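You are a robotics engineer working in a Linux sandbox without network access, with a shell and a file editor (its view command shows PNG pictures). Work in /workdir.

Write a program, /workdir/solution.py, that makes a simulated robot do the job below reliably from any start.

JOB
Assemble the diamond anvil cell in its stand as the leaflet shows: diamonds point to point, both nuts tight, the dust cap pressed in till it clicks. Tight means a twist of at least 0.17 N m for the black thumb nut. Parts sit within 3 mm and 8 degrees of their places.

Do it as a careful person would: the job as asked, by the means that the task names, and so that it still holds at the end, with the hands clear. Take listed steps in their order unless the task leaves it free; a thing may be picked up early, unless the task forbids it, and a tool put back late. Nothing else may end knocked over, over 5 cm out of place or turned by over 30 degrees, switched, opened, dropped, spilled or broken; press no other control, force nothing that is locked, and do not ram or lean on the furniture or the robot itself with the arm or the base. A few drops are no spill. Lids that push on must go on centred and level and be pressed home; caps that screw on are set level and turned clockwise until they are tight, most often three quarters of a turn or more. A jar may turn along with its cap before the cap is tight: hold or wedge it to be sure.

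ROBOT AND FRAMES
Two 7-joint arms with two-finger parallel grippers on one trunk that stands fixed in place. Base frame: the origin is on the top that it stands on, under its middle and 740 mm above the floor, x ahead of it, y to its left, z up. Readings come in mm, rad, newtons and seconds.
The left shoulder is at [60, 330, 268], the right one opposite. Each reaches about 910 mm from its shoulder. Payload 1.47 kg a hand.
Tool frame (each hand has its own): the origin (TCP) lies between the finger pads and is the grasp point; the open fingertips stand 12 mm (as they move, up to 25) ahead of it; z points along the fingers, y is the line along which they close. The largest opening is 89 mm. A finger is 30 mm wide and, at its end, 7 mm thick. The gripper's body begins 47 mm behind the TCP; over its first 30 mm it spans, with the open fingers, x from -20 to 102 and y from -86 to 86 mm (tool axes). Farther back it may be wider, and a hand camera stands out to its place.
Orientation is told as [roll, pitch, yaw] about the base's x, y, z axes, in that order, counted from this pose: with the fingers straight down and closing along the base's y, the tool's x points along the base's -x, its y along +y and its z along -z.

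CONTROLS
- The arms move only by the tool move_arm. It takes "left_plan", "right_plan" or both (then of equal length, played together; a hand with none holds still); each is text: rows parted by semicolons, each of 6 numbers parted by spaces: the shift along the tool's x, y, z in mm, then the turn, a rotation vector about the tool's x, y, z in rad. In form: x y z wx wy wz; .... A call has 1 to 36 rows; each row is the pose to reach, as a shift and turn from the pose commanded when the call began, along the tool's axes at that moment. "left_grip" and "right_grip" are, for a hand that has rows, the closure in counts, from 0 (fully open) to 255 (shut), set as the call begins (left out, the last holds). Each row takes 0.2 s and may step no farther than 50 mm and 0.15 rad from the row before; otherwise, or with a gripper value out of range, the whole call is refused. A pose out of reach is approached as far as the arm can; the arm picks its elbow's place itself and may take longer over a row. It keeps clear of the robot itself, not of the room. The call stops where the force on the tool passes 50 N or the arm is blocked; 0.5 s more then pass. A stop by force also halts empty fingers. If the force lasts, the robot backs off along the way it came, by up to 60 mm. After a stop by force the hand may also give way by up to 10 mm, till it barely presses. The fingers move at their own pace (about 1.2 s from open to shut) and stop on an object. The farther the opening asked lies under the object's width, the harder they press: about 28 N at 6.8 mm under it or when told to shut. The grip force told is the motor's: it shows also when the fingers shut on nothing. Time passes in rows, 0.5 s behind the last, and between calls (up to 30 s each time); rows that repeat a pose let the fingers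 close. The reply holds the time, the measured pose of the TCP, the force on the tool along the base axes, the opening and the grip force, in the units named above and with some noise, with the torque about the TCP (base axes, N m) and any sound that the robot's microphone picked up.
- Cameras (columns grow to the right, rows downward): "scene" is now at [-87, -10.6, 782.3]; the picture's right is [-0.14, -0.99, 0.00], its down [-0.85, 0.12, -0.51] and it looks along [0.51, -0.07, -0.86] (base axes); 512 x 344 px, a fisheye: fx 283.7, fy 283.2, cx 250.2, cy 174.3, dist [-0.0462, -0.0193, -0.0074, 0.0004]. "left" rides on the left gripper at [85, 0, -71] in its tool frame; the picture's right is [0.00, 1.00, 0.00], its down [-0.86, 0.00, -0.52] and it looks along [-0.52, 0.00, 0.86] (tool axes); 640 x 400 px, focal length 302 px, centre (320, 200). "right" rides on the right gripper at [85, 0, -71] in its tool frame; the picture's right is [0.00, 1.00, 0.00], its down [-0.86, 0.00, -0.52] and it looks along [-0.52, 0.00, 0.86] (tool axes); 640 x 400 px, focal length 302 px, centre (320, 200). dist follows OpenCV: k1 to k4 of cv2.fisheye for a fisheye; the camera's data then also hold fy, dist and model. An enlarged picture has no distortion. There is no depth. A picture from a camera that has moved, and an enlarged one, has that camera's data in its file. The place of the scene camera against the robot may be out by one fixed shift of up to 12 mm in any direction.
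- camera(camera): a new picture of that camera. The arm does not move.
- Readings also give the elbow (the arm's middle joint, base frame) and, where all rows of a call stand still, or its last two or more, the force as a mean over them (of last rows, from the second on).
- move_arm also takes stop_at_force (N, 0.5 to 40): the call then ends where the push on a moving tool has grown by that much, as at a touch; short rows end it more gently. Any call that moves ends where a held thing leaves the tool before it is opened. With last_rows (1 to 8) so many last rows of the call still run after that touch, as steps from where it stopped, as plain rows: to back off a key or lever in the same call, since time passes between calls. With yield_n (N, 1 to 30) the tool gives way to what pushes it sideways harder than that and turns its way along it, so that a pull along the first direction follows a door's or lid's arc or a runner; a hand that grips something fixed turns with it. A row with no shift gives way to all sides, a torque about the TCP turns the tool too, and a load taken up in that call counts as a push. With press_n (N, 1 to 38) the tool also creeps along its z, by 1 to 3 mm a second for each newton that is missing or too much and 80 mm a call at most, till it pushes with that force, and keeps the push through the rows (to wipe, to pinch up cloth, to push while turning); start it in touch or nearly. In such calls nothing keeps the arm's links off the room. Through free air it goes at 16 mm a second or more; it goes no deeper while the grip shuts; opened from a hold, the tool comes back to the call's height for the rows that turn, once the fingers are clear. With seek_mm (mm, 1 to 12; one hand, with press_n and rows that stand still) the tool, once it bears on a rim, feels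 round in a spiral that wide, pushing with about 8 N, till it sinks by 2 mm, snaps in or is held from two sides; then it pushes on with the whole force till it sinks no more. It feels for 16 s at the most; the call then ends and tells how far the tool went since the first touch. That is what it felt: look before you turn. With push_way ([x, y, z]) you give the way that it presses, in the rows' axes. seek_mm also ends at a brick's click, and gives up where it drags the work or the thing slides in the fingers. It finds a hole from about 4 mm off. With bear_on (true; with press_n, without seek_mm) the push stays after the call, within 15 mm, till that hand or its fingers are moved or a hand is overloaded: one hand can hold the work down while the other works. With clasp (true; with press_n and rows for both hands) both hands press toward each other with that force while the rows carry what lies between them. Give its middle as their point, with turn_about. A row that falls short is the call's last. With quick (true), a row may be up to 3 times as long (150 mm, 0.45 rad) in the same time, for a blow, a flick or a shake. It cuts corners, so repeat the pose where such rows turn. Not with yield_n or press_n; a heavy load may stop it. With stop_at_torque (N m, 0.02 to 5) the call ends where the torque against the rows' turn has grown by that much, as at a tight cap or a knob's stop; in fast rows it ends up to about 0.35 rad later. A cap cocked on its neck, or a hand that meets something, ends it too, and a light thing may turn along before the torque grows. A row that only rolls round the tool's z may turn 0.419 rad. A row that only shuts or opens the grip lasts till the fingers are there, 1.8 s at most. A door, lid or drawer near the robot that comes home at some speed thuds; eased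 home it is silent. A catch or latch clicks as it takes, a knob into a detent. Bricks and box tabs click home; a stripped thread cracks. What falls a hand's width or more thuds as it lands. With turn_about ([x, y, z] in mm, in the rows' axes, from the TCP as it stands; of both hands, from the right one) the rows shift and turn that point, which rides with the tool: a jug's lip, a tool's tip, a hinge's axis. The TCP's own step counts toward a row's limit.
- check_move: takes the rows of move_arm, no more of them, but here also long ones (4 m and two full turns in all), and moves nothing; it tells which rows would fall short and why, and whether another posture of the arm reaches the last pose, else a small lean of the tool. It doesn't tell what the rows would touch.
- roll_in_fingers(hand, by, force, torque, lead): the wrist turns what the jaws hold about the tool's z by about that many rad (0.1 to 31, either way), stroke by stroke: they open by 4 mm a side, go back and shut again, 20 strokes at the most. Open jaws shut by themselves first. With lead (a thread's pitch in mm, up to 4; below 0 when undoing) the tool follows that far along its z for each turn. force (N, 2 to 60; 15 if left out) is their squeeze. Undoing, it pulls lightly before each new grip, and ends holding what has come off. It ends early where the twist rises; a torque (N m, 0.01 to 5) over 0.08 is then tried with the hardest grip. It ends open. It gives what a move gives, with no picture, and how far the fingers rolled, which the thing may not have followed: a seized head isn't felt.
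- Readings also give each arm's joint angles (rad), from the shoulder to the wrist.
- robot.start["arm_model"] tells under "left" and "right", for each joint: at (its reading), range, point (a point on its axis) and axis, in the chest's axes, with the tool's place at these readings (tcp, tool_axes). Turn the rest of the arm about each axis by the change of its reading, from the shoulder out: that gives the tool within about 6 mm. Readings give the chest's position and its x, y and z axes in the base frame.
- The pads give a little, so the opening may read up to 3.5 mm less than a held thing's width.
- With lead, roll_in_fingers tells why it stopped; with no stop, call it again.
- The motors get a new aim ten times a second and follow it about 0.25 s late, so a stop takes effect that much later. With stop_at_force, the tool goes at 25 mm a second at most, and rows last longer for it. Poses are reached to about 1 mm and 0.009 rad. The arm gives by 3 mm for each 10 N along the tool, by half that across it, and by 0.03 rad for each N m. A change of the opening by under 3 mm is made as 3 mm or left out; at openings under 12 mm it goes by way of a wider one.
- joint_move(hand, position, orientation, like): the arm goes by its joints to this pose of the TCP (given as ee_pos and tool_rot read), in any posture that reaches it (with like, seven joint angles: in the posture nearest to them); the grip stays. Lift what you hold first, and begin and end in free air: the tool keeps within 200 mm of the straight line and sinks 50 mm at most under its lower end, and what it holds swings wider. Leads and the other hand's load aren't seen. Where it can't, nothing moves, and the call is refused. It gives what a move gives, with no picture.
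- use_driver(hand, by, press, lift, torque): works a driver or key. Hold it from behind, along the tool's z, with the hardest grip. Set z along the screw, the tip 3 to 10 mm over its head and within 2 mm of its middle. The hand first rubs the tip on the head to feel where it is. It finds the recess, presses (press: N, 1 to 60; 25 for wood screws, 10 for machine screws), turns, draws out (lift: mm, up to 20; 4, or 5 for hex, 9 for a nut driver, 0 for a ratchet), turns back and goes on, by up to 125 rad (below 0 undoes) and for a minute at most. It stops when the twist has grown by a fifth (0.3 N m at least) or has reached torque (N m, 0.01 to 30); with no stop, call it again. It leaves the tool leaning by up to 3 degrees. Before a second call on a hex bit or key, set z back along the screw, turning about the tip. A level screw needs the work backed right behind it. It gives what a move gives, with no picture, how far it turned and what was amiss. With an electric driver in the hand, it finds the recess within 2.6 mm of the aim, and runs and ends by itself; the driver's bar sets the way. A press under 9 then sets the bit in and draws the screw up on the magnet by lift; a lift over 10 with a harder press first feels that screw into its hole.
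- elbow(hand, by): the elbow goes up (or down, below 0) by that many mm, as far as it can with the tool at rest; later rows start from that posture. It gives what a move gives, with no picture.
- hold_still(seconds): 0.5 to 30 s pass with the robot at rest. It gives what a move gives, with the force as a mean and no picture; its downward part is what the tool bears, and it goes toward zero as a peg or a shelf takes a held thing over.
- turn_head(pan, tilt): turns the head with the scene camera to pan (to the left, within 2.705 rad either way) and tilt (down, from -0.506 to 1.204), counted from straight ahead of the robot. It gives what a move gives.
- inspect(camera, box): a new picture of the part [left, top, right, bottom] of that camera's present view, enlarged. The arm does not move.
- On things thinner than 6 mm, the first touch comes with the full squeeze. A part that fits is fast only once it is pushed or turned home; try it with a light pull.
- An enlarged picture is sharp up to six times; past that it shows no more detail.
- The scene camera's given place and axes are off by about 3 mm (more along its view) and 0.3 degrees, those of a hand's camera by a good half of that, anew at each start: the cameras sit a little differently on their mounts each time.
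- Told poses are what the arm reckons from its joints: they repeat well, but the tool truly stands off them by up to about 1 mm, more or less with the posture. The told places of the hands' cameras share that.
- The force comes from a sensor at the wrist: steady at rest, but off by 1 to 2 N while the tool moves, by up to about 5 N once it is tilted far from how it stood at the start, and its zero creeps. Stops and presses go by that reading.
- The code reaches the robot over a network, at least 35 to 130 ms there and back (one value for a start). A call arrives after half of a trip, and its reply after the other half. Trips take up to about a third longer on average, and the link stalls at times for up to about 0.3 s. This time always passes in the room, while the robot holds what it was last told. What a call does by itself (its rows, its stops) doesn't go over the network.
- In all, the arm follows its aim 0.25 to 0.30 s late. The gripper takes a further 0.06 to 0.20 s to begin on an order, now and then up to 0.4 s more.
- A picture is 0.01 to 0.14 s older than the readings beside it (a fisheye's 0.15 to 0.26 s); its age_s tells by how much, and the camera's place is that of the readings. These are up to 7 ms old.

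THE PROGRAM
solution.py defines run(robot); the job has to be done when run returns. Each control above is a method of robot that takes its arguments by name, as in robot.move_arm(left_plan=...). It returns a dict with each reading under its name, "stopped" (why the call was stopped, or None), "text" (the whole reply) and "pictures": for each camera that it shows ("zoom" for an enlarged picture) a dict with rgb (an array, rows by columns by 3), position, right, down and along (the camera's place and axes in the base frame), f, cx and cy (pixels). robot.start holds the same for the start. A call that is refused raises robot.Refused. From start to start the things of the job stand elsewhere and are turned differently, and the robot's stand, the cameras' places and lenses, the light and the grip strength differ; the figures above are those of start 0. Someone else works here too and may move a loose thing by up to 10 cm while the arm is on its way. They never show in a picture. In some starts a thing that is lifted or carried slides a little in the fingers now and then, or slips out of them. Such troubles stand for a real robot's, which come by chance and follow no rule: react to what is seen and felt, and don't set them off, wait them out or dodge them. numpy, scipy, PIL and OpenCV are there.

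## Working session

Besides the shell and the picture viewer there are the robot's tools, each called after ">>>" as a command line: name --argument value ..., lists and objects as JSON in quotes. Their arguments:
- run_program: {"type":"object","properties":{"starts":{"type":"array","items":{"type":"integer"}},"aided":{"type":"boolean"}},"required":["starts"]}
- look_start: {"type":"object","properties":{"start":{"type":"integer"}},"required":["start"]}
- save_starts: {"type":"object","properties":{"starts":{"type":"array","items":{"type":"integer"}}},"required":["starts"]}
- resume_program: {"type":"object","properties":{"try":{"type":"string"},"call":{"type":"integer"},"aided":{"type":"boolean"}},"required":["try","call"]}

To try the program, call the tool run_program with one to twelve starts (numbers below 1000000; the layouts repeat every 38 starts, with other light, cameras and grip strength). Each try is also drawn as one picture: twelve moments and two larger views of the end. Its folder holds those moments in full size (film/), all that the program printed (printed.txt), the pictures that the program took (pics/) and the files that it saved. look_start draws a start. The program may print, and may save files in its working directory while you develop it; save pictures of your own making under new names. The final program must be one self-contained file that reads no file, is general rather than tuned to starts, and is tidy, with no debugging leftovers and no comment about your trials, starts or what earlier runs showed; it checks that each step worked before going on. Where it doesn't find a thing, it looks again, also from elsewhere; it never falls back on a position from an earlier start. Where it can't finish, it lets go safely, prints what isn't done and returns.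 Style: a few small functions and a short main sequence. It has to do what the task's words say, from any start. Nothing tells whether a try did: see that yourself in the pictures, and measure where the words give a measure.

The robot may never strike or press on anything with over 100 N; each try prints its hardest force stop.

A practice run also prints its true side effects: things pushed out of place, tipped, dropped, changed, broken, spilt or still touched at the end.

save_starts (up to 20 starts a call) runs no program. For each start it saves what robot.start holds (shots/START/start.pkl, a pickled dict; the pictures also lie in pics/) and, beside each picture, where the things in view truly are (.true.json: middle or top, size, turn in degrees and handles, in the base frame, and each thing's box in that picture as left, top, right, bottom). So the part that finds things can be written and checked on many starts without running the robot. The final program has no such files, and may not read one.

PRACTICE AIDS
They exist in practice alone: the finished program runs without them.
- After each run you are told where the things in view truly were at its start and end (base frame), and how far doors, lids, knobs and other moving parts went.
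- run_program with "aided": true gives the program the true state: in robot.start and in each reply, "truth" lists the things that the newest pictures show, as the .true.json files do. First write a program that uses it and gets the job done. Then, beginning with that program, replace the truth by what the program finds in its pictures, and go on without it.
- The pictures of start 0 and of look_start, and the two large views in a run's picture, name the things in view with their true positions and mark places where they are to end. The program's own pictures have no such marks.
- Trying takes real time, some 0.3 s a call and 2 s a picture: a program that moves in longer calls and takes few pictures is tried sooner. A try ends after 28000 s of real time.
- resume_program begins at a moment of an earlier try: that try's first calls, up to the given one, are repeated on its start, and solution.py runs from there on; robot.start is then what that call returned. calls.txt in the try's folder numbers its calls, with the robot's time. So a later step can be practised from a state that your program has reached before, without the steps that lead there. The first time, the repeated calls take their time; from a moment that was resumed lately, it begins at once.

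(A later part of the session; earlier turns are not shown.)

>>> run_program --starts '[20,21,22,23,24,25,26,27,38,51,56,57]' --aided true

```text
start 20: the program ran to its end; ended at 1359 s after 623 calls; force stops 0; side effects: none; picture: runs/035_start20/film.png
truly, at the start (base frame, mm): blue loading stand middle [325.0, -23.0, 13.0], turned 22.0 degrees; studded platen middle [307.0, 172.0, 46.0], turned -21.0 degrees; drilled platen middle [167.0, 44.0, 11.0], turned -23.0 degrees; copper gasket ring middle [172.0, -221.0, 15.0], turned 43.0 degrees; guide pin middle [329.0, -183.0, 38.0], turned 92.0 degrees; guide pin middle [331.0, -231.0, 38.0], turned 92.0 degrees; black thumb nut middle [366.0, -293.0, 16.0], turned -7.0 degrees; black thumb nut middle [387.0, -365.0, 12.0], turned -127.0 degrees; anvil cell leaflet middle [527.0, -13.0, 133.0], turned -90.0 degrees; sponge middle [500.0, -573.0, 126.0]; lint-free cloth middle [307.0, -579.0, 111.0], its own corners [[404.0, -639.0, 111.0], [367.0, -486.0, 112.0], [214.0, -520.0, 113.0], [251.0, -673.0, 111.0]], 100% lying open; anvil board middle [268.0, -257.0, 11.0], turned -88.0 degrees; sponge middle [610.0, -569.0, 126.0]; platen board middle [252.0, 133.0, 4.0], turned -88.0 degrees; blue lab t-shirt middle [431.0, 363.0, 48.0], its own corners (two of the hem, then the upper outer ends) [[419.0, 457.0, 8.0], [450.0, 353.0, 6.0], [298.0, 438.0, 16.0], [488.0, 435.0, 5.0]], the middle of its top edge [403.0, 251.0, 8.0], 12% lying open; laundry basket middle [409.0, 354.0, 45.0], turned -178.0 degrees
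truly, at the end (base frame, mm): blue loading stand middle [325.0, -23.0, 13.0], turned 22.0 degrees; brass rocker middle [326.0, -22.0, 33.0], turned -156.0 degrees; studded platen middle [326.0, -22.0, 57.0], turned 22.0 degrees; drilled platen middle [326.0, -21.0, 71.0], turned 21.0 degrees; guide pin middle [335.0, 0.0, 52.0], turned 74.0 degrees; blue spring stack middle [357.0, -10.0, 82.0], turned 104.0 degrees; guide pin middle [317.0, -43.0, 52.0], turned 65.0 degrees; blue spring stack middle [294.0, -35.0, 82.0], turned 72.0 degrees; black thumb nut middle [357.0, -9.0, 94.0], turned -3.0 degrees; black thumb nut middle [294.0, -35.0, 94.0], turned 157.0 degrees; red dust cap middle [326.0, -21.0, 81.0], turned 13.0 degrees; lint-free cloth middle [307.0, -579.0, 111.0], its own corners [[404.0, -639.0, 111.0], [367.0, -486.0, 112.0], [214.0, -520.0, 113.0], [251.0, -673.0, 111.0]], 100% lying open; blue lab t-shirt middle [431.0, 363.0, 48.0], its own corners (two of the hem, then the upper outer ends) [[419.0, 457.0, 8.0], [450.0, 353.0, 6.0], [298.0, 438.0, 16.0], [488.0, 435.0, 5.0]], the middle of its top edge [403.0, 251.0, 8.0], 12% lying open; laundry basket middle [409.0, 354.0, 45.0], turned -178.0 degrees; sponge middle [500.0, -573.0, 126.0]; platen board middle [252.0, 133.0, 4.0], turned -88.0 degrees

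start 21: the program ran to its end; ended at 1528 s after 696 calls; force stops 1, the hardest at 54 N; side effects: none; picture: runs/035_start21/film.png
truly, at the start (base frame, mm): blue loading stand middle [280.0, -86.0, 13.0], turned -115.0 degrees; studded platen middle [352.0, 62.0, 46.0], turned 174.0 degrees; drilled platen middle [243.0, 121.0, 14.0], turned 112.0 degrees; diamond anvil middle [307.0, -278.0, 18.0], turned 86.0 degrees; copper gasket ring middle [241.0, -278.0, 15.0], turned 94.0 degrees; guide pin middle [367.0, -235.0, 38.0], turned 86.0 degrees; blue spring stack middle [397.0, -285.0, 13.0], turned -66.0 degrees; guide pin middle [363.0, -283.0, 38.0], turned 86.0 degrees; blue spring stack middle [300.0, -374.0, 13.0], turned 86.0 degrees; black thumb nut middle [359.0, -331.0, 16.0], turned 86.0 degrees; black thumb nut middle [406.0, -355.0, 8.0], turned -173.0 degrees; lint-free cloth middle [299.0, -626.0, 111.0], its own corners [[389.0, -697.0, 111.0], [370.0, -541.0, 112.0], [214.0, -557.0, 113.0], [232.0, -713.0, 111.0]], 100% lying open; anvil cell leaflet middle [574.0, -110.0, 133.0], turned -100.0 degrees; sponge middle [492.0, -643.0, 126.0]; platen board middle [319.0, 93.0, 4.0], turned -88.0 degrees; anvil board middle [297.0, -302.0, 11.0], turned -94.0 degrees
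truly, at the end (base frame, mm): blue loading stand middle [280.0, -86.0, 13.0], turned -115.0 degrees; studded platen middle [281.0, -85.0, 57.0], turned 65.0 degrees; drilled platen middle [281.0, -85.0, 71.0], turned 65.0 degrees; guide pin middle [273.0, -63.0, 52.0], turned 119.0 degrees; blue spring stack middle [295.0, -55.0, 82.0], turned 12.0 degrees; guide pin middle [289.0, -107.0, 52.0], turned 110.0 degrees; blue spring stack middle [266.0, -116.0, 82.0], turned 132.0 degrees; black thumb nut middle [295.0, -55.0, 94.0], turned 78.0 degrees; black thumb nut middle [267.0, -116.0, 94.0], turned -152.0 degrees; red dust cap middle [281.0, -85.0, 81.0], turned -62.0 degrees; lint-free cloth middle [299.0, -626.0, 111.0], its own corners [[389.0, -697.0, 111.0], [370.0, -541.0, 112.0], [214.0, -557.0, 113.0], [232.0, -713.0, 111.0]], 100% lying open; sponge middle [492.0, -643.0, 126.0]; blue lab t-shirt middle [532.0, 295.0, 48.0], its own corners (two of the hem, then the upper outer ends) [[531.0, 390.0, 8.0], [550.0, 283.0, 6.0], [409.0, 385.0, 16.0], [597.0, 360.0, 5.0]], the middle of its top edge [491.0, 187.0, 8.0], 12% lying open; laundry basket middle [509.0, 289.0, 45.0], turned 176.0 degrees; platen board middle [319.0, 93.0, 4.0], turned -88.0 degrees; sponge middle [601.0, -651.0, 126.0]

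start 22: the program ran to its end; ended at 3925 s after 2047 calls; force stops 0; side effects: none; picture: runs/035_start22/film.png
truly, at the start (base frame, mm): blue loading stand middle [317.0, -41.0, 13.0], turned -167.0 degrees; studded platen middle [251.0, 216.0, 43.0], turned 0.0 degrees; drilled platen middle [322.0, 99.0, 14.0], turned -120.0 degrees; diamond anvil middle [356.0, -228.0, 18.0], turned 92.0 degrees; copper gasket ring middle [264.0, -262.0, 15.0], turned -71.0 degrees; guide pin middle [410.0, -178.0, 38.0], turned 92.0 degrees; blue spring stack middle [381.0, -138.0, 5.0], turned 9.0 degrees; guide pin middle [411.0, -226.0, 38.0], turned 92.0 degrees; blue spring stack middle [346.0, -278.0, 13.0], turned 94.0 degrees; black thumb nut middle [413.0, -274.0, 16.0], turned 92.0 degrees; black thumb nut middle [438.0, -140.0, 9.0], turned 47.0 degrees; anvil board middle [348.0, -252.0, 11.0], turned -88.0 degrees; sponge middle [577.0, -571.0, 126.0]; lint-free cloth middle [383.0, -574.0, 111.0], its own corners [[480.0, -636.0, 111.0], [445.0, -482.0, 112.0], [291.0, -514.0, 113.0], [326.0, -668.0, 111.0]], 100% lying open; platen board middle [344.0, 141.0, 4.0], turned -85.0 degrees; anvil cell leaflet middle [621.0, -20.0, 133.0], turned -89.0 degrees
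truly, at the end (base frame, mm): blue loading stand middle [317.0, -41.0, 13.0], turned -167.0 degrees; studded platen middle [318.0, -40.0, 57.0], turned -167.0 degrees; drilled platen middle [318.0, -40.0, 71.0], turned -169.0 degrees; guide pin middle [330.0, -20.0, 52.0], turned 146.0 degrees; guide pin middle [305.0, -60.0, 52.0], turned 91.0 degrees; blue spring stack middle [284.0, -47.0, 82.0], turned 64.0 degrees; black thumb nut middle [351.0, -33.0, 94.0], turned 97.0 degrees; black thumb nut middle [285.0, -48.0, 94.0], turned 58.0 degrees; red dust cap middle [318.0, -40.0, 81.0], turned -47.0 degrees; lint-free cloth middle [383.0, -574.0, 111.0], its own corners [[480.0, -636.0, 111.0], [445.0, -482.0, 112.0], [291.0, -514.0, 113.0], [326.0, -668.0, 111.0]], 100% lying open; blue lab t-shirt middle [519.0, 366.0, 48.0], its own corners (two of the hem, then the upper outer ends) [[509.0, 460.0, 8.0], [539.0, 356.0, 6.0], [388.0, 443.0, 16.0], [577.0, 437.0, 5.0]], the middle of its top edge [490.0, 254.0, 8.0], 12% lying open; laundry basket middle [497.0, 357.0, 45.0], turned -178.0 degrees; sponge middle [577.0, -571.0, 126.0]; platen board middle [344.0, 141.0, 4.0], turned -85.0 degrees; lint-free cloth middle [389.0, -774.0, 111.0], its own corners [[477.0, -846.0, 114.0], [461.0, -690.0, 111.0], [305.0, -703.0, 112.0], [321.0, -860.0, 111.0]], 100% lying open; anvil board middle [348.0, -252.0, 11.0], turned -88.0 degrees

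start 23: the program ran to its end; ended at 1376 s after 625 calls; force stops 0; side effects: none; picture: runs/035_start23/film.png
truly, at the start (base frame, mm): blue loading stand middle [384.0, -40.0, 13.0], turned -88.0 degrees; studded platen middle [403.0, 100.0, 46.0], turned -94.0 degrees; drilled platen middle [235.0, 217.0, 11.0], turned 18.0 degrees; diamond anvil middle [357.0, -228.0, 18.0], turned 93.0 degrees; copper gasket ring middle [254.0, -228.0, 15.0], turned -72.0 degrees; guide pin middle [410.0, -177.0, 38.0], turned 93.0 degrees; blue spring stack middle [372.0, -140.0, 5.0], turned 104.0 degrees; guide pin middle [413.0, -225.0, 38.0], turned 93.0 degrees; blue spring stack middle [345.0, -308.0, 13.0], turned 71.0 degrees; black thumb nut middle [462.0, -222.0, 12.0], turned 96.0 degrees; black thumb nut middle [453.0, -159.0, 11.0], turned -77.0 degrees; anvil cell leaflet middle [603.0, -54.0, 133.0], turned -85.0 degrees; platen board middle [330.0, 138.0, 4.0], turned -87.0 degrees; anvil board middle [350.0, -252.0, 11.0], turned -87.0 degrees; blue lab t-shirt middle [506.0, 370.0, 48.0], its own corners (two of the hem, then the upper outer ends) [[494.0, 464.0, 8.0], [526.0, 360.0, 6.0], [373.0, 443.0, 16.0], [563.0, 442.0, 5.0]], the middle of its top edge [480.0, 258.0, 8.0], 12% lying open; lint-free cloth middle [393.0, -573.0, 111.0], its own corners [[491.0, -632.0, 111.0], [452.0, -480.0, 112.0], [299.0, -516.0, 113.0], [338.0, -668.0, 111.0]], 100% lying open
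truly, at the end (base frame, mm): blue loading stand middle [384.0, -40.0, 13.0], turned -88.0 degrees; studded platen middle [384.0, -40.0, 57.0], turned -88.0 degrees; drilled platen middle [385.0, -41.0, 71.0], turned 92.0 degrees; guide pin middle [402.0, -56.0, 52.0], turned 107.0 degrees; blue spring stack middle [386.0, -74.0, 82.0], turned -127.0 degrees; guide pin middle [368.0, -24.0, 52.0], turned 117.0 degrees; blue spring stack middle [383.0, -6.0, 82.0], turned 148.0 degrees; black thumb nut middle [383.0, -6.0, 94.0], turned 29.0 degrees; black thumb nut middle [386.0, -74.0, 94.0], turned 133.0 degrees; red dust cap middle [385.0, -41.0, 81.0], turned 35.0 degrees; lint-free cloth middle [393.0, -573.0, 111.0], its own corners [[491.0, -632.0, 111.0], [452.0, -480.0, 112.0], [299.0, -516.0, 113.0], [338.0, -668.0, 111.0]], 100% lying open; blue lab t-shirt middle [506.0, 370.0, 48.0], its own corners (two of the hem, then the upper outer ends) [[494.0, 464.0, 8.0], [526.0, 360.0, 6.0], [373.0, 443.0, 16.0], [563.0, 442.0, 5.0]], the middle of its top edge [480.0, 258.0, 8.0], 12% lying open; laundry basket middle [484.0, 361.0, 45.0], turned -177.0 degrees; sponge middle [586.0, -565.0, 126.0]; platen board middle [330.0, 138.0, 4.0], turned -87.0 degrees; lint-free cloth middle [403.0, -773.0, 111.0], its own corners [[493.0, -843.0, 114.0], [474.0, -687.0, 111.0], [317.0, -704.0, 112.0], [337.0, -860.0, 111.0]], 100% lying open

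start 24: the program ran to its end; ended at 1767 s after 834 calls; force stops 0; side effects: none; picture: runs/035_start24/film.png
truly, at the start (base frame, mm): blue loading stand middle [240.0, -169.0, 13.0], turned 176.0 degrees; diamond anvil middle [239.0, -376.0, 16.0], turned 70.0 degrees; studded platen middle [341.0, -42.0, 46.0], turned -177.0 degrees; drilled platen middle [180.0, 84.0, 6.0], turned -117.0 degrees; diamond anvil middle [282.0, -342.0, 18.0], turned 86.0 degrees; copper gasket ring middle [167.0, -314.0, 12.0], turned 34.0 degrees; guide pin middle [341.0, -298.0, 38.0], turned 86.0 degrees; blue spring stack middle [283.0, -479.0, 5.0], turned -137.0 degrees; guide pin middle [337.0, -346.0, 38.0], turned 86.0 degrees; blue spring stack middle [305.0, -286.0, 13.0], turned 94.0 degrees; black thumb nut middle [372.0, -467.0, 11.0], turned 40.0 degrees; black thumb nut middle [369.0, -357.0, 16.0], turned -92.0 degrees; red dust cap middle [110.0, -412.0, 9.0], turned -21.0 degrees; anvil cell leaflet middle [545.0, -191.0, 133.0], turned -92.0 degrees; lint-free cloth middle [275.0, -689.0, 111.0], its own corners [[366.0, -760.0, 111.0], [346.0, -604.0, 112.0], [190.0, -621.0, 113.0], [210.0, -777.0, 111.0]], 100% lying open; lint-free cloth middle [262.0, -888.0, 111.0], its own corners [[343.0, -969.0, 114.0], [342.0, -812.0, 111.0], [185.0, -810.0, 112.0], [186.0, -967.0, 111.0]], 100% lying open
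truly, at the end (base frame, mm): blue loading stand middle [240.0, -169.0, 13.0], turned 176.0 degrees; brass rocker middle [241.0, -168.0, 33.0], turned 23.0 degrees; studded platen middle [241.0, -168.0, 57.0], turned 176.0 degrees; drilled platen middle [242.0, -168.0, 71.0], turned -5.0 degrees; copper gasket ring middle [241.0, -168.0, 52.0], turned 1.0 degrees; guide pin middle [259.0, -153.0, 52.0], turned 43.0 degrees; blue spring stack middle [207.0, -166.0, 82.0], turned 108.0 degrees; guide pin middle [223.0, -184.0, 52.0], turned 101.0 degrees; blue spring stack middle [275.0, -171.0, 82.0], turned 68.0 degrees; black thumb nut middle [275.0, -171.0, 94.0], turned -52.0 degrees; black thumb nut middle [207.0, -166.0, 94.0], turned 50.0 degrees; red dust cap middle [242.0, -168.0, 81.0], turned 127.0 degrees; lint-free cloth middle [275.0, -689.0, 111.0], its own corners [[366.0, -760.0, 111.0], [346.0, -604.0, 112.0], [190.0, -621.0, 113.0], [210.0, -777.0, 111.0]], 100% lying open; blue lab t-shirt middle [502.0, 234.0, 48.0], its own corners (two of the hem, then the upper outer ends) [[501.0, 328.0, 8.0], [521.0, 222.0, 6.0], [379.0, 322.0, 16.0], [567.0, 298.0, 5.0]], the middle of its top edge [462.0, 125.0, 8.0], 12% lying open; laundry basket middle [479.0, 227.0, 45.0], turned 176.0 degrees; sponge middle [468.0, -705.0, 126.0]

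start 25: the program ran to its end; ended at 1353 s after 620 calls; force stops 0; side effects: none; picture: runs/035_start25/film.png
truly, at the start (base frame, mm): blue loading stand middle [298.0, -113.0, 13.0], turned 114.0 degrees; studded platen middle [378.0, 76.0, 46.0], turned -41.0 degrees; drilled platen middle [248.0, 63.0, 14.0], turned -51.0 degrees; diamond anvil middle [324.0, -310.0, 18.0], turned 87.0 degrees; copper gasket ring middle [342.0, -237.0, 15.0], turned 98.0 degrees; guide pin middle [382.0, -265.0, 38.0], turned 87.0 degrees; blue spring stack middle [412.0, -363.0, 13.0], turned -22.0 degrees; guide pin middle [380.0, -313.0, 38.0], turned 87.0 degrees; blue spring stack middle [299.0, -388.0, 13.0], turned 24.0 degrees; black thumb nut middle [426.0, -306.0, 10.0], turned -41.0 degrees; black thumb nut middle [419.0, -421.0, 9.0], turned 37.0 degrees; lint-free cloth middle [323.0, -658.0, 111.0], its own corners [[414.0, -727.0, 111.0], [392.0, -571.0, 112.0], [236.0, -591.0, 113.0], [258.0, -746.0, 111.0]], 100% lying open; sponge middle [516.0, -670.0, 126.0]; anvil cell leaflet middle [575.0, -103.0, 133.0], turned -94.0 degrees; sponge middle [626.0, -676.0, 126.0]; anvil board middle [314.0, -334.0, 11.0], turned -93.0 degrees
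truly, at the end (base frame, mm): blue loading stand middle [298.0, -113.0, 13.0], turned 114.0 degrees; studded platen middle [298.0, -113.0, 57.0], turned -66.0 degrees; drilled platen middle [299.0, -113.0, 71.0], turned -67.0 degrees; guide pin middle [320.0, -122.0, 52.0], turned 125.0 degrees; blue spring stack middle [312.0, -145.0, 82.0], turned 42.0 degrees; guide pin middle [276.0, -105.0, 52.0], turned 130.0 degrees; blue spring stack middle [285.0, -82.0, 82.0], turned 91.0 degrees; black thumb nut middle [284.0, -82.0, 94.0], turned 167.0 degrees; black thumb nut middle [312.0, -144.0, 94.0], turned 46.0 degrees; red dust cap middle [299.0, -113.0, 81.0], turned -54.0 degrees; lint-free cloth middle [323.0, -658.0, 111.0], its own corners [[414.0, -727.0, 111.0], [392.0, -571.0, 112.0], [236.0, -591.0, 113.0], [258.0, -746.0, 111.0]], 100% lying open; sponge middle [516.0, -670.0, 126.0]; blue lab t-shirt middle [536.0, 268.0, 48.0], its own corners (two of the hem, then the upper outer ends) [[533.0, 363.0, 8.0], [554.0, 257.0, 6.0], [411.0, 355.0, 16.0], [599.0, 334.0, 5.0]], the middle of its top edge [497.0, 159.0, 8.0], 12% lying open; laundry basket middle [513.0, 261.0, 45.0], turned 177.0 degrees; anvil board middle [314.0, -334.0, 11.0], turned -93.0 degrees; platen board middle [338.0, 57.0, 4.0], turned -96.0 degrees

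start 26: the program ran to its end; ended at 1465 s after 703 calls; force stops 0; side effects: none; picture: runs/035_start26/film.png
truly, at the start (base frame, mm): blue loading stand middle [328.0, -122.0, 13.0], turned 26.0 degrees; diamond anvil middle [318.0, -275.0, 16.0], turned 90.0 degrees; studded platen middle [242.0, 128.0, 44.0], turned -150.0 degrees; drilled platen middle [204.0, 14.0, 13.0], turned 163.0 degrees; diamond anvil middle [318.0, -323.0, 18.0], turned 90.0 degrees; guide pin middle [374.0, -275.0, 38.0], turned 90.0 degrees; blue spring stack middle [401.0, -269.0, 13.0], turned -59.0 degrees; guide pin middle [374.0, -323.0, 38.0], turned 90.0 degrees; blue spring stack middle [422.0, -397.0, 5.0], turned 119.0 degrees; black thumb nut middle [348.0, -426.0, 16.0], turned 57.0 degrees; black thumb nut middle [426.0, -440.0, 8.0], turned 139.0 degrees; lint-free cloth middle [336.0, -671.0, 111.0], its own corners [[430.0, -735.0, 111.0], [400.0, -580.0, 112.0], [246.0, -608.0, 113.0], [276.0, -762.0, 111.0]], 100% lying open; sponge middle [529.0, -673.0, 126.0]; anvil cell leaflet middle [582.0, -93.0, 133.0], turned -85.0 degrees; platen board middle [311.0, 43.0, 4.0], turned -90.0 degrees; sponge middle [639.0, -673.0, 126.0]
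truly, at the end (base frame, mm): blue loading stand middle [328.0, -122.0, 13.0], turned 26.0 degrees; brass rocker middle [329.0, -122.0, 33.0], turned 42.0 degrees; studded platen middle [329.0, -122.0, 57.0], turned -154.0 degrees; drilled platen middle [329.0, -122.0, 71.0], turned 25.0 degrees; guide pin middle [337.0, -100.0, 52.0], turned 78.0 degrees; blue spring stack middle [360.0, -107.0, 82.0], turned -68.0 degrees; guide pin middle [322.0, -144.0, 52.0], turned 82.0 degrees; blue spring stack middle [298.0, -136.0, 82.0], turned 91.0 degrees; black thumb nut middle [360.0, -107.0, 94.0], turned 80.0 degrees; black thumb nut middle [298.0, -137.0, 94.0], turned -173.0 degrees; red dust cap middle [329.0, -122.0, 81.0], turned -107.0 degrees; lint-free cloth middle [336.0, -671.0, 111.0], its own corners [[430.0, -735.0, 111.0], [400.0, -580.0, 112.0], [246.0, -608.0, 113.0], [276.0, -762.0, 111.0]], 100% lying open; blue lab t-shirt middle [499.0, 265.0, 48.0], its own corners (two of the hem, then the upper outer ends) [[491.0, 360.0, 8.0], [518.0, 255.0, 6.0], [370.0, 346.0, 16.0], [559.0, 335.0, 5.0]], the middle of its top edge [466.0, 155.0, 8.0], 12% lying open; laundry basket middle [477.0, 257.0, 45.0], turned 180.0 degrees; sponge middle [529.0, -673.0, 126.0]; anvil board middle [310.0, -347.0, 11.0], turned -90.0 degrees

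start 27: the program ran to its end; ended at 1627 s after 790 calls; force stops 0; side effects: none; picture: runs/035_start27/film.png
truly, at the start (base frame, mm): blue loading stand middle [373.0, -41.0, 13.0], turned 13.0 degrees; diamond anvil middle [300.0, -205.0, 16.0], turned 108.0 degrees; studded platen middle [390.0, 137.0, 46.0], turned 90.0 degrees; drilled platen middle [223.0, 61.0, 12.0], turned 74.0 degrees; diamond anvil middle [339.0, -229.0, 18.0], turned 90.0 degrees; copper gasket ring middle [255.0, -166.0, 15.0], turned -45.0 degrees; guide pin middle [395.0, -182.0, 38.0], turned 90.0 degrees; blue spring stack middle [438.0, -351.0, 5.0], turned -93.0 degrees; guide pin middle [395.0, -230.0, 38.0], turned 90.0 degrees; blue spring stack middle [355.0, -264.0, 13.0], turned 69.0 degrees; black thumb nut middle [325.0, -366.0, 8.0], turned -16.0 degrees; black thumb nut middle [450.0, -279.0, 12.0], turned -84.0 degrees; anvil cell leaflet middle [573.0, 5.0, 133.0], turned -90.0 degrees; anvil board middle [330.0, -253.0, 11.0], turned -90.0 degrees; platen board middle [332.0, 137.0, 4.0], turned -90.0 degrees; lint-free cloth middle [355.0, -577.0, 111.0], its own corners [[450.0, -641.0, 111.0], [420.0, -487.0, 112.0], [265.0, -514.0, 113.0], [295.0, -668.0, 111.0]], 100% lying open
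truly, at the end (base frame, mm): blue loading stand middle [373.0, -41.0, 13.0], turned 13.0 degrees; studded platen middle [373.0, -41.0, 57.0], turned -167.0 degrees; drilled platen middle [374.0, -40.0, 71.0], turned -169.0 degrees; diamond anvil middle [374.0, -41.0, 60.0], turned 85.0 degrees; guide pin middle [386.0, -21.0, 52.0], turned 53.0 degrees; blue spring stack middle [339.0, -48.0, 82.0], turned 30.0 degrees; guide pin middle [361.0, -60.0, 52.0], turned 58.0 degrees; blue spring stack middle [407.0, -34.0, 82.0], turned 16.0 degrees; black thumb nut middle [340.0, -48.0, 94.0], turned -101.0 degrees; black thumb nut middle [407.0, -33.0, 94.0], turned 38.0 degrees; red dust cap middle [374.0, -40.0, 81.0], turned -122.0 degrees; lint-free cloth middle [355.0, -577.0, 111.0], its own corners [[450.0, -641.0, 111.0], [420.0, -487.0, 112.0], [265.0, -514.0, 113.0], [295.0, -668.0, 111.0]], 100% lying open; blue lab t-shirt middle [521.0, 359.0, 48.0], its own corners (two of the hem, then the upper outer ends) [[513.0, 453.0, 8.0], [540.0, 349.0, 6.0], [392.0, 440.0, 16.0], [581.0, 428.0, 5.0]], the middle of its top edge [488.0, 248.0, 8.0], 12% lying open; sponge middle [549.0, -579.0, 126.0]; laundry basket middle [498.0, 351.0, 45.0], turned 180.0 degrees; platen board middle [332.0, 137.0, 4.0], turned -90.0 degrees

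start 38: the program ran to its end; ended at 1553 s after 724 calls; force stops 0; side effects: none; picture: runs/035_start38/film.png
truly, at the start (base frame, mm): blue loading stand middle [307.0, -47.0, 13.0], turned -21.0 degrees; studded platen middle [245.0, 227.0, 38.0], turned 2.0 degrees; drilled platen middle [254.0, 141.0, 14.0], turned -177.0 degrees; copper gasket ring middle [268.0, -243.0, 15.0], turned -58.0 degrees; guide pin middle [401.0, -189.0, 38.0], turned 89.0 degrees; blue spring stack middle [450.0, -151.0, 5.0], turned -3.0 degrees; guide pin middle [400.0, -237.0, 38.0], turned 89.0 degrees; blue spring stack middle [358.0, -296.0, 13.0], turned 104.0 degrees; black thumb nut middle [444.0, -359.0, 9.0], turned -132.0 degrees; black thumb nut middle [444.0, -313.0, 9.0], turned 9.0 degrees; anvil cell leaflet middle [599.0, -12.0, 133.0], turned -90.0 degrees; sponge middle [552.0, -588.0, 126.0]; lint-free cloth middle [358.0, -584.0, 111.0], its own corners [[453.0, -649.0, 111.0], [424.0, -495.0, 112.0], [269.0, -521.0, 113.0], [298.0, -675.0, 111.0]], 100% lying open; sponge middle [662.0, -589.0, 126.0]; anvil board middle [336.0, -261.0, 11.0], turned -91.0 degrees; platen board middle [355.0, 136.0, 4.0], turned -87.0 degrees
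truly, at the end (base frame, mm): blue loading stand middle [307.0, -49.0, 13.0], turned -21.0 degrees; studded platen middle [307.0, -48.0, 57.0], turned -21.0 degrees; drilled platen middle [307.0, -49.0, 71.0], turned 158.0 degrees; diamond anvil middle [308.0, -49.0, 60.0], turned 47.0 degrees; guide pin middle [328.0, -39.0, 52.0], turned 173.0 degrees; guide pin middle [286.0, -58.0, 52.0], turned 175.0 degrees; blue spring stack middle [275.0, -35.0, 82.0], turned -128.0 degrees; black thumb nut middle [276.0, -36.0, 94.0], turned -119.0 degrees; black thumb nut middle [339.0, -61.0, 94.0], turned 46.0 degrees; red dust cap middle [307.0, -49.0, 81.0], turned -34.0 degrees; lint-free cloth middle [358.0, -584.0, 111.0], its own corners [[453.0, -649.0, 111.0], [424.0, -495.0, 112.0], [269.0, -521.0, 113.0], [298.0, -675.0, 111.0]], 100% lying open; blue lab t-shirt middle [530.0, 350.0, 48.0], its own corners (two of the hem, then the upper outer ends) [[523.0, 444.0, 8.0], [549.0, 340.0, 6.0], [402.0, 432.0, 16.0], [591.0, 419.0, 5.0]], the middle of its top edge [497.0, 240.0, 8.0], 12% lying open; sponge middle [552.0, -588.0, 126.0]; laundry basket middle [508.0, 342.0, 45.0], turned 179.0 degrees; platen board middle [355.0, 136.0, 4.0], turned -87.0 degrees; lint-free cloth middle [356.0, -784.0, 111.0], its own corners [[442.0, -860.0, 114.0], [432.0, -703.0, 111.0], [275.0, -710.0, 112.0], [285.0, -867.0, 111.0]], 100% lying open

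start 51: the program ran to its end; ended at 1312 s after 569 calls; force stops 0; side effects: none; picture: runs/035_start51/film.png
truly, at the start (base frame, mm): blue loading stand middle [265.0, -94.0, 13.0], turned 103.0 degrees; studded platen middle [329.0, 92.0, 46.0], turned 122.0 degrees; drilled platen middle [198.0, 59.0, 14.0], turned 138.0 degrees; copper gasket ring middle [216.0, -303.0, 15.0], turned 83.0 degrees; guide pin middle [335.0, -244.0, 38.0], turned 83.0 degrees; black thumb nut middle [375.0, -335.0, 8.0], turned 78.0 degrees; black thumb nut middle [363.0, -393.0, 9.0], turned -61.0 degrees; sponge middle [445.0, -657.0, 126.0]; sponge middle [554.0, -669.0, 126.0]; anvil cell leaflet middle [538.0, -146.0, 133.0], turned -98.0 degrees; lint-free cloth middle [253.0, -633.0, 111.0], its own corners [[340.0, -707.0, 111.0], [327.0, -550.0, 112.0], [170.0, -561.0, 113.0], [183.0, -717.0, 111.0]], 100% lying open; anvil board middle [264.0, -309.0, 11.0], turned -97.0 degrees; platen board middle [285.0, 79.0, 4.0], turned -92.0 degrees; blue lab t-shirt middle [520.0, 279.0, 48.0], its own corners (two of the hem, then the upper outer ends) [[523.0, 374.0, 8.0], [538.0, 267.0, 6.0], [401.0, 374.0, 16.0], [587.0, 341.0, 5.0]], the middle of its top edge [475.0, 173.0, 8.0], 12% lying open; service report middle [472.0, -861.0, 110.0], its own corners [[369.0, -784.0, 110.0], [365.0, -932.0, 110.0], [575.0, -938.0, 110.0], [579.0, -790.0, 111.0]], 100% lying open; laundry basket middle [497.0, 274.0, 45.0], turned 173.0 degrees
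truly, at the end (base frame, mm): blue loading stand middle [264.0, -93.0, 13.0], turned 100.0 degrees; brass rocker middle [265.0, -93.0, 33.0], turned -65.0 degrees; studded platen middle [265.0, -93.0, 57.0], turned 100.0 degrees; drilled platen middle [265.0, -92.0, 71.0], turned 100.0 degrees; guide pin middle [284.0, -106.0, 52.0], turned 117.0 degrees; blue spring stack middle [259.0, -59.0, 82.0], turned 128.0 degrees; guide pin middle [246.0, -79.0, 52.0], turned 147.0 degrees; blue spring stack middle [270.0, -126.0, 82.0], turned -79.0 degrees; black thumb nut middle [271.0, -126.0, 94.0], turned 103.0 degrees; black thumb nut middle [259.0, -59.0, 94.0], turned -127.0 degrees; red dust cap middle [265.0, -92.0, 81.0], turned -120.0 degrees; lint-free cloth middle [253.0, -633.0, 111.0], its own corners [[340.0, -707.0, 111.0], [327.0, -550.0, 112.0], [170.0, -561.0, 113.0], [183.0, -717.0, 111.0]], 100% lying open; sponge middle [445.0, -657.0, 126.0]; blue lab t-shirt middle [520.0, 279.0, 48.0], its own corners (two of the hem, then the upper outer ends) [[523.0, 374.0, 8.0], [538.0, 267.0, 6.0], [401.0, 374.0, 16.0], [587.0, 341.0, 5.0]], the middle of its top edge [475.0, 173.0, 8.0], 12% lying open; laundry basket middle [497.0, 274.0, 45.0], turned 173.0 degrees; sponge middle [554.0, -669.0, 126.0]

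start 56: the program ran to its end; ended at 1491 s after 686 calls; force stops 0; side effects: none; picture: runs/035_start56/film.png
truly, at the start (base frame, mm): blue loading stand middle [335.0, -133.0, 13.0], turned 19.0 degrees; diamond anvil middle [278.0, -276.0, 16.0], turned -175.0 degrees; studded platen middle [334.0, 10.0, 46.0], turned -27.0 degrees; drilled platen middle [165.0, -37.0, 11.0], turned 123.0 degrees; diamond anvil middle [295.0, -306.0, 18.0], turned 94.0 degrees; copper gasket ring middle [214.0, -224.0, 11.0], turned -17.0 degrees; guide pin middle [347.0, -254.0, 38.0], turned 94.0 degrees; blue spring stack middle [315.0, -258.0, 13.0], turned -35.0 degrees; guide pin middle [351.0, -302.0, 38.0], turned 94.0 degrees; blue spring stack middle [403.0, -340.0, 5.0], turned -68.0 degrees; black thumb nut middle [400.0, -435.0, 8.0], turned -142.0 degrees; black thumb nut middle [330.0, -435.0, 11.0], turned -12.0 degrees; anvil cell leaflet middle [547.0, -51.0, 133.0], turned -88.0 degrees; lint-free cloth middle [340.0, -651.0, 111.0], its own corners [[439.0, -707.0, 111.0], [397.0, -556.0, 112.0], [245.0, -595.0, 113.0], [287.0, -747.0, 111.0]], 100% lying open; sponge middle [533.0, -638.0, 126.0]; anvil board middle [289.0, -330.0, 11.0], turned -86.0 degrees
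truly, at the end (base frame, mm): blue loading stand middle [335.0, -133.0, 13.0], turned 19.0 degrees; brass rocker middle [335.0, -132.0, 33.0], turned 94.0 degrees; diamond anvil middle [336.0, -132.0, 44.0], turned -123.0 degrees; studded platen middle [335.0, -133.0, 57.0], turned 19.0 degrees; drilled platen middle [335.0, -132.0, 71.0], turned 17.0 degrees; guide pin middle [346.0, -112.0, 52.0], turned 69.0 degrees; blue spring stack middle [368.0, -122.0, 82.0], turned -55.0 degrees; guide pin middle [325.0, -153.0, 52.0], turned 100.0 degrees; blue spring stack middle [303.0, -143.0, 82.0], turned -99.0 degrees; black thumb nut middle [367.0, -122.0, 94.0], turned 102.0 degrees; black thumb nut middle [303.0, -144.0, 94.0], turned 26.0 degrees; red dust cap middle [335.0, -132.0, 81.0], turned -91.0 degrees; blue lab t-shirt middle [430.0, 295.0, 48.0], its own corners (two of the hem, then the upper outer ends) [[415.0, 388.0, 8.0], [450.0, 286.0, 6.0], [295.0, 365.0, 16.0], [484.0, 369.0, 5.0]], the middle of its top edge [406.0, 182.0, 8.0], 12% lying open; lint-free cloth middle [340.0, -651.0, 111.0], its own corners [[439.0, -707.0, 111.0], [397.0, -556.0, 112.0], [245.0, -595.0, 113.0], [287.0, -747.0, 111.0]], 100% lying open; laundry basket middle [408.0, 285.0, 45.0], turned -176.0 degrees; sponge middle [533.0, -638.0, 126.0]
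truly, parts that move: mounting parts cabinet beam stops drawer slides from 0 (shut) to 115 (open) mm: 0 at the start, 0 to 0 on the way, 0 at the end; top sample archive drawer slides from 0 (shut) to 365 (open) mm: 0 at the start, 0 to 0 on the way, 0 at the end

start 57: the program ran to its end; ended at 1288 s after 584 calls; force stops 0; side effects: none; picture: runs/035_start57/film.png
truly, at the start (base frame, mm): blue loading stand middle [279.0, -23.0, 13.0], turned -28.0 degrees; diamond anvil middle [287.0, -130.0, 8.0], turned 8.0 degrees; studded platen middle [339.0, 140.0, 46.0], turned 109.0 degrees; drilled platen middle [215.0, 169.0, 14.0], turned -17.0 degrees; diamond anvil middle [274.0, -218.0, 18.0], turned 89.0 degrees; guide pin middle [331.0, -172.0, 38.0], turned 89.0 degrees; blue spring stack middle [373.0, -336.0, 7.0], turned -95.0 degrees; guide pin middle [330.0, -220.0, 38.0], turned 89.0 degrees; blue spring stack middle [276.0, -354.0, 5.0], turned -17.0 degrees; black thumb nut middle [297.0, -172.0, 16.0], turned 126.0 degrees; black thumb nut middle [280.0, -276.0, 16.0], turned 108.0 degrees; anvil cell leaflet middle [542.0, -23.0, 133.0], turned -91.0 degrees; lint-free cloth middle [286.0, -566.0, 111.0], its own corners [[379.0, -632.0, 111.0], [352.0, -477.0, 112.0], [197.0, -502.0, 113.0], [224.0, -657.0, 111.0]], 100% lying open; sponge middle [479.0, -572.0, 126.0]; anvil board middle [266.0, -242.0, 11.0], turned -91.0 degrees; sponge middle [589.0, -574.0, 126.0]
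truly, at the end (base frame, mm): blue loading stand middle [279.0, -23.0, 13.0], turned -28.0 degrees; studded platen middle [279.0, -23.0, 57.0], turned 152.0 degrees; drilled platen middle [280.0, -23.0, 71.0], turned -29.0 degrees; guide pin middle [302.0, -17.0, 52.0], turned 144.0 degrees; blue spring stack middle [310.0, -39.0, 82.0], turned -90.0 degrees; guide pin middle [257.0, -30.0, 52.0], turned 152.0 degrees; blue spring stack middle [250.0, -6.0, 82.0], turned -12.0 degrees; black thumb nut middle [309.0, -39.0, 94.0], turned 112.0 degrees; black thumb nut middle [250.0, -7.0, 94.0], turned 162.0 degrees; red dust cap middle [280.0, -23.0, 81.0], turned 167.0 degrees; lint-free cloth middle [286.0, -566.0, 111.0], its own corners [[379.0, -632.0, 111.0], [352.0, -477.0, 112.0], [197.0, -502.0, 113.0], [224.0, -657.0, 111.0]], 100% lying open; sponge middle [479.0, -572.0, 126.0]; blue lab t-shirt middle [466.0, 367.0, 48.0], its own corners (two of the hem, then the upper outer ends) [[460.0, 461.0, 8.0], [485.0, 356.0, 6.0], [338.0, 450.0, 16.0], [527.0, 435.0, 5.0]], the middle of its top edge [431.0, 257.0, 8.0], 12% lying open; laundry basket middle [443.0, 359.0, 45.0], turned 179.0 degrees; sponge middle [589.0, -574.0, 126.0]; platen board middle [270.0, 147.0, 4.0], turned -87.0 degrees
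```

```bash
cd /workdir; cp -r src v/src_035; ./sm 035; grep '!!' runs/035_*/log.txt | sed 's/runs.035_//; s/.log.txt:!!//' | cut -c1-150 | uniq -c
```

```text
035_start20: 2 2 2 2 2 2 2 2 2 3 2 3 2 2 1 1  | 0 undone | end t 1358.6 real 1949 cpu 156
035_start21: 2 4 3 2 2 2 2 2 2 2 2 2 2 4 1 1  | 0 undone | end t 1528.3 real 2085 cpu 171
035_start22: 3 3 2 2 2 1 1 1 1 1 1 1 1 1 1 1 3 1 1 1 1 1 1 1 4 2 3 2 2 1 1 1 1 2 2 2 3 2 19 3 4 1  | 0 undone | end t 3924.8 real 4635 cpu 434
035_start23: 2 2 2 2 2 2 2 2 2 2 3 4 2 2 1 1  | 0 undone | end t 1375.8 real 2017 cpu 158
035_start24: 2 3 2 2 2 2 2 2 2 2 6 3 2 3 1 1  | 0 undone | end t 1767.3 real 2418 cpu 205
035_start25: 2 2 2 2 2 2 2 2 2 2 2 3 2 3 1 1  | 0 undone | end t 1352.7 real 1928 cpu 156
035_start26: 2 2 2 2 2 2 2 1 1 1 1 2 2 2 3 2 2 2 1 1  | 0 undone | end t 1464.6 real 2056 cpu 189
035_start27: 2 4 2 2 2 2 2 2 2 2 4 5 2 2 1 1  | 0 undone | end t 1627.3 real 2196 cpu 210
035_start38: 3 2 2 1 1 2 2 2 2 2 2 2 2 4 2 2 1 1  | 0 undone | end t 1553.3 real 2165 cpu 174
035_start51: 2 2 2 2 2 2 2 2 2 2 2 2 2 2 1 1  | 0 undone | end t 1311.5 real 1966 cpu 154
035_start56: 2 2 2 2 2 2 2 2 2 2 2 3 2 6 1 1  | 0 undone | end t 1490.5 real 2060 cpu 176
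035_start57: 2 2 2 2 2 2 2 2 3 2 2 2 2 2 1 1  | 0 undone | end t 1288.4 real 1869 cpu 158
      1 start21 dust cap: the right arm stopped in row 11 (right hand): the force on the tool passed its limit at 54 N (the readings are from after the stop);
      1 start22 studded platen: the pictures of the stand do not agree
      1 start22 studded platen: it has moved in the fingers
      1 start22 brass rocker: the stand is not where it was
      1 start22 guide pin: it does not go into its seat
      4 start22 guide pin: the stand is not where it was
      1 start22 guide pin: it has moved in the fingers
      1 start22 diamond anvil: it is not in sight
      4 start22 guide pin: the stand is not where it was
      2 start22 diamond anvil: the stand is not where it was
      1 start22 guide pin: the stand is not where it was
      2 start22 diamond anvil: the stand is not where it was
      1 start22 drilled platen: the stand is not where it was
     18 start22 thumb nut: the stand is not where it was
      4 start22 dust cap: the stand is not where it was
      1 start24 studded platen: there is no room for the hand
      1 start24 thumb nut: it is not in sight
      1 start26 drilled platen: it is not in sight
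      1 start26 thumb nut: the fingers did not close on it
      1 start27 brass rocker: the fingers did not close on it
      1 start27 thumb nut: the right arm stopped in row 7 (right hand): the held thing left the tool; the commanded pose is now the measured one
      1 start27 thumb nut: the fingers did not close on it
      1 start27 thumb nut: it is not in sight
      1 start38 studded platen: it does not go into its seat
      1 start38 copper gasket: the right arm stopped in row 6 (right hand): the held thing left the tool; the commanded pose is now the measured one
      1 start38 thumb nut: the right arm stopped in row 5 (right hand): the held thing left the tool; the commanded pose is now the measured one
      1 start56 dust cap: the right arm stopped in row 25 (right hand): the held thing left the tool; the commanded pose is now the measured one
```

```bash
cd /workdir && W=210 ./ev 035_start21 'step 12 CAP' 24; echo; grep -h mount runs/035_*/log.txt | cut -c1-80; W=170 ./ev 035_start22 'survey' 12 | grep -v " ex "; grep ' stand k' runs/035_start22/log.txt | head -20 | tr '\n' ' '
```

```text
== step 12 CAP call 599
 ex k68 [ 153.5 -417.5 9.3] -> CAP [ 153.4 -417.7 9.3] t0 h-0 err [0.4 0.3 0.3] true t0
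 take_hold right cost 6.0 [ 157.1 -416.4 37. ] lean [-9.8 28.4] yaw -161 hold phi 30 at [10.4 0. 25.9] w18 direct True 2s
 #608  [157.0, -416.9, 126.0]  w 23.6 {'stopped in row 11 (right hand): the force on the tool passed its limit at 54 N (the readings are from after the stop)'}
!! dust cap: the right arm stopped in row 11 (right hand): the force on the tool passed its limit at 54 N (the readings are from after the stop)
-- survey CAP call 608
look round k69
 ex k70 [280. -85.6 84.5] -> None
 ex k71 [ 152 -420 7] -> CAP [ 153.3 -417.4 9.2] t0 h-0 err [0.3 0.6 0.2] true t0
== step 12 CAP call 634
 ex k72 [ 153.3 -417.4 9.2] -> CAP [ 153.3 -417.6 9.3] t0 h-0 err [0.3 0.4 0.3] true t0
 take_hold right cost 13.0 [ 163.9 -412.4 32.4] lean [-13.3 26.9] yaw 26 hold phi 30 at [-1.4 0. 25.9] w18 direct False 2s
 #644 {'sf': 5} [163.8, -412.5, 32.7]  w 24.0 
 set_down right cost 1.4 [ 350. -171.7 32.7] lean [30. -0.] yaw -90 1s
 #650 {'sf': 4} [350.0, -171.5, 38.2]  w 18.0 
 #651 {'sf': 3} [350.2, -171.6, 32.3]  w 18.0 {'touch'}
== step 12 CAP call 653
 ex k73 [ 350.1 -159.9 8.9] -> CAP [ 349.9 -159.2 9.3] t0 h0 err [-0.1 0.8 0.3] true t0
 take_hold right cost 1.1 [ 349.9 -159.2 38.6] lean [0. 0.] yaw -152 hold phi 0 at [ 0. 0. 29.3] w18 direct True 1s
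 #663 {'sf': 5} [349.4, -159.0, 38.5]  w 24.4 
 insert right cost -0.3 [279.8 -85.8 109.7] lean [-0.1 -0.2] yaw -130 0s
 insert right cost 4.5 [ 254.9 -115.4 153.9] lean [0. 0.] yaw -130 0s
 in hand k74 [0.1 0.1 0.3] [-0.3 -0.3 0.1] err [-0.5 0.6 -0.6] true t0 CAP:60/0.95
 stand k75 [ 0.4 0.5 -0. ] -0.87

mount right [0.6 0.1 0.8] [ 1.  -3.4  0.2] [326.5 -23.    0. ] t0 h22
mount left [ 1.6 -5.3 -1. ] [-8.9  0.6 -5.4] [325.5 -22.8   0. ] t0 h22
mount right [-0.2  0.5 -6.8] [-0.7  2.7  3. ] [279.8 -85.5  -0. ] t0 h65
mount left [-1.9  0.3  0.1] [0.9 1.  3. ] [280.2 -85.4  -0. ] t0 h65
mount right [-2.3  1.2 -4.7] [  3.6   4.  -12.8] [316.8 -40.    0. ] t0 h14
mount left [-2. -2.  4.] [ 2.1  1.4 -1.8] [317.2 -41.2   0. ] t0 h13
mount right [-1.6 -0.9  2.8] [2.4 1.3 2.7] [384.4 -40.    0. ] t0 h-88
mount left [-1.8 -1.  -2.7] [ 1.8  2.  -5.1] [384.1 -40.    0. ] t0 h-88
mount right [ 0.7 -0.3  1.9] [-2.9 -0.9  0.7] [ 240.1 -168.6    0. ] t0 h-4
mount right [ 0.4 -0.2  1.8] [-2.2 -0.1  1.7] [ 240.1 -168.7    0. ] t0 h-4
mount left [-1.3 -0.7 -3.1] [ 2.5  0.8 -0.5] [ 239.8 -168.6    0. ] t0 h-4
mount right [ 0.5 -0.3 -1.1] [ 1.8 -1.9  7.3] [ 297. -114.   -0.] t0 h-67
mount left [-1.2 -0.7 -6.2] [-0.7  2.1  3.2] [ 298.1 -112.9   -0. ] t0 h-66
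mount right [ 0.7 -2.1 -4.2] [-0.2 -0.8 -1.4] [ 328.2 -121.9   -0. ] t0 h26
mount left [-1.9 -0.6 -4.3] [ 0.2 -0.8  0.1] [ 328.6 -121.8   -0. ] t0 h26
mount right [-0.4 -0.8 -3.7] [ 0.6 -0.7  1.9] [372.6 -41.7  -0. ] t0 h13
mount left [-1.4 -2.2 -1.2] [-1.3 -0.8 -0.2] [372.6 -41.7  -0. ] t0 h13
mount right [0.6 0.9 3.1] [ 0.5  0.6 -0.6] [307.5 -47.5  -0. ] t0 h-21
mount left [-0.5 -1.2  1.3] [ 2.1 -0.5  1.6] [307.4 -48.1  -0. ] t0 h-21
mount right [ 0.4 -0.1 -0.7] [-0.1 -0.6  1.2] [265.1 -94.8   0. ] t0 h-77
mount left [-0.7 -1.2  0.2] [ 0.8 -0.6 -4.6] [264.9 -94.8   0. ] t0 h-77
mount right [0.1 0.4 0.1] [ 1.3 -4.5  1.5] [ 334.7 -133.3   -0. ] t0 h19
mount left [-0.  -0.3  0.6] [-0.9 -0.5 -0.6] [ 334.6 -133.    -0. ] t0 h19
mount right [-0.6  1.4 -3.1] [ 0.   2.5 -1.1] [279.  -23.5  -0. ] t0 h-28
mount left [ 0.5 -0.6 -2.1] [ 2.  -1.9 -0.9] [278.7 -23.2  -0. ] t0 h-28
-- survey STUDDED call 0
look round k1
 calibrate right cost -1.4 [319.2 -22.3 154.6] lean [0. 0.] yaw 79 0s
 calibrate right cost -1.5 [ 365.5 -109.8 226.8] lean [0. 0.] yaw 128 0s
 calibrate right cost -1.4 [330.6 -45.8 138.3] lean [0. 0.] yaw 177 0s
 calibrate right cost -1.5 [311. -49.2 264.1] lean [0. 0.] yaw -132 0s
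 calibrate right cost -1.4 [318.8 -67.5 154.6] lean [-0. -0.] yaw -80 0s
 calibrate right cost -1.5 [244.8 -1.9 226.8] lean [-0. -0.] yaw -32 0s
 calibrate right cost -1.4 [299.9 -49.5 138.3] lean [ 0. -0.] yaw 17 0s
!! studded platen: the pictures of the stand do not agree
-- survey STUDDED call 36
look round k2
  stand k21 [ 1.   2.3 -0. ] 0.90   stand k29 [-1.5  1.1  0. ] 1.36   stand k31 [ 2.4 -0.6  0. ] -0.13   stand k34 [-2.2  0.5 -0. ] 0.08   stand k38 [0. 0. 0.] -0.02   stand k42 [ 0.1  0.1 -0. ] -0.03   stand k46 [ 0.1 -0.7 -0. ] 0.09   stand k73 [0.6 0.7 0.1] 0.96   stand k75 [-1.9  0.3 -0.1] 0.19   stand k80 [0.7 0.8 0.1] 0.82   stand k91 [0.6 0.9 0. ] 0.96   stand k97 [0.8 0.8 0.1] 0.94   stand k111 [0.7 0.8 0.1] 1.07   stand k113 [ 0.5  1.1 -0.1] 0.19   stand k117 [-1.   1.2  0. ] -0.10   stand k131 [1.1 0.7 0.1] 0.87   stand k134 [-0.5 -0.8 -0.1] -1.00   stand k138 [-2.2  1.  -0. ] 1.15   stand k145 [1.6 1.1 0. ] 0.88   stand k150 [-2.4  0.4 -0. ] 0.32 
```

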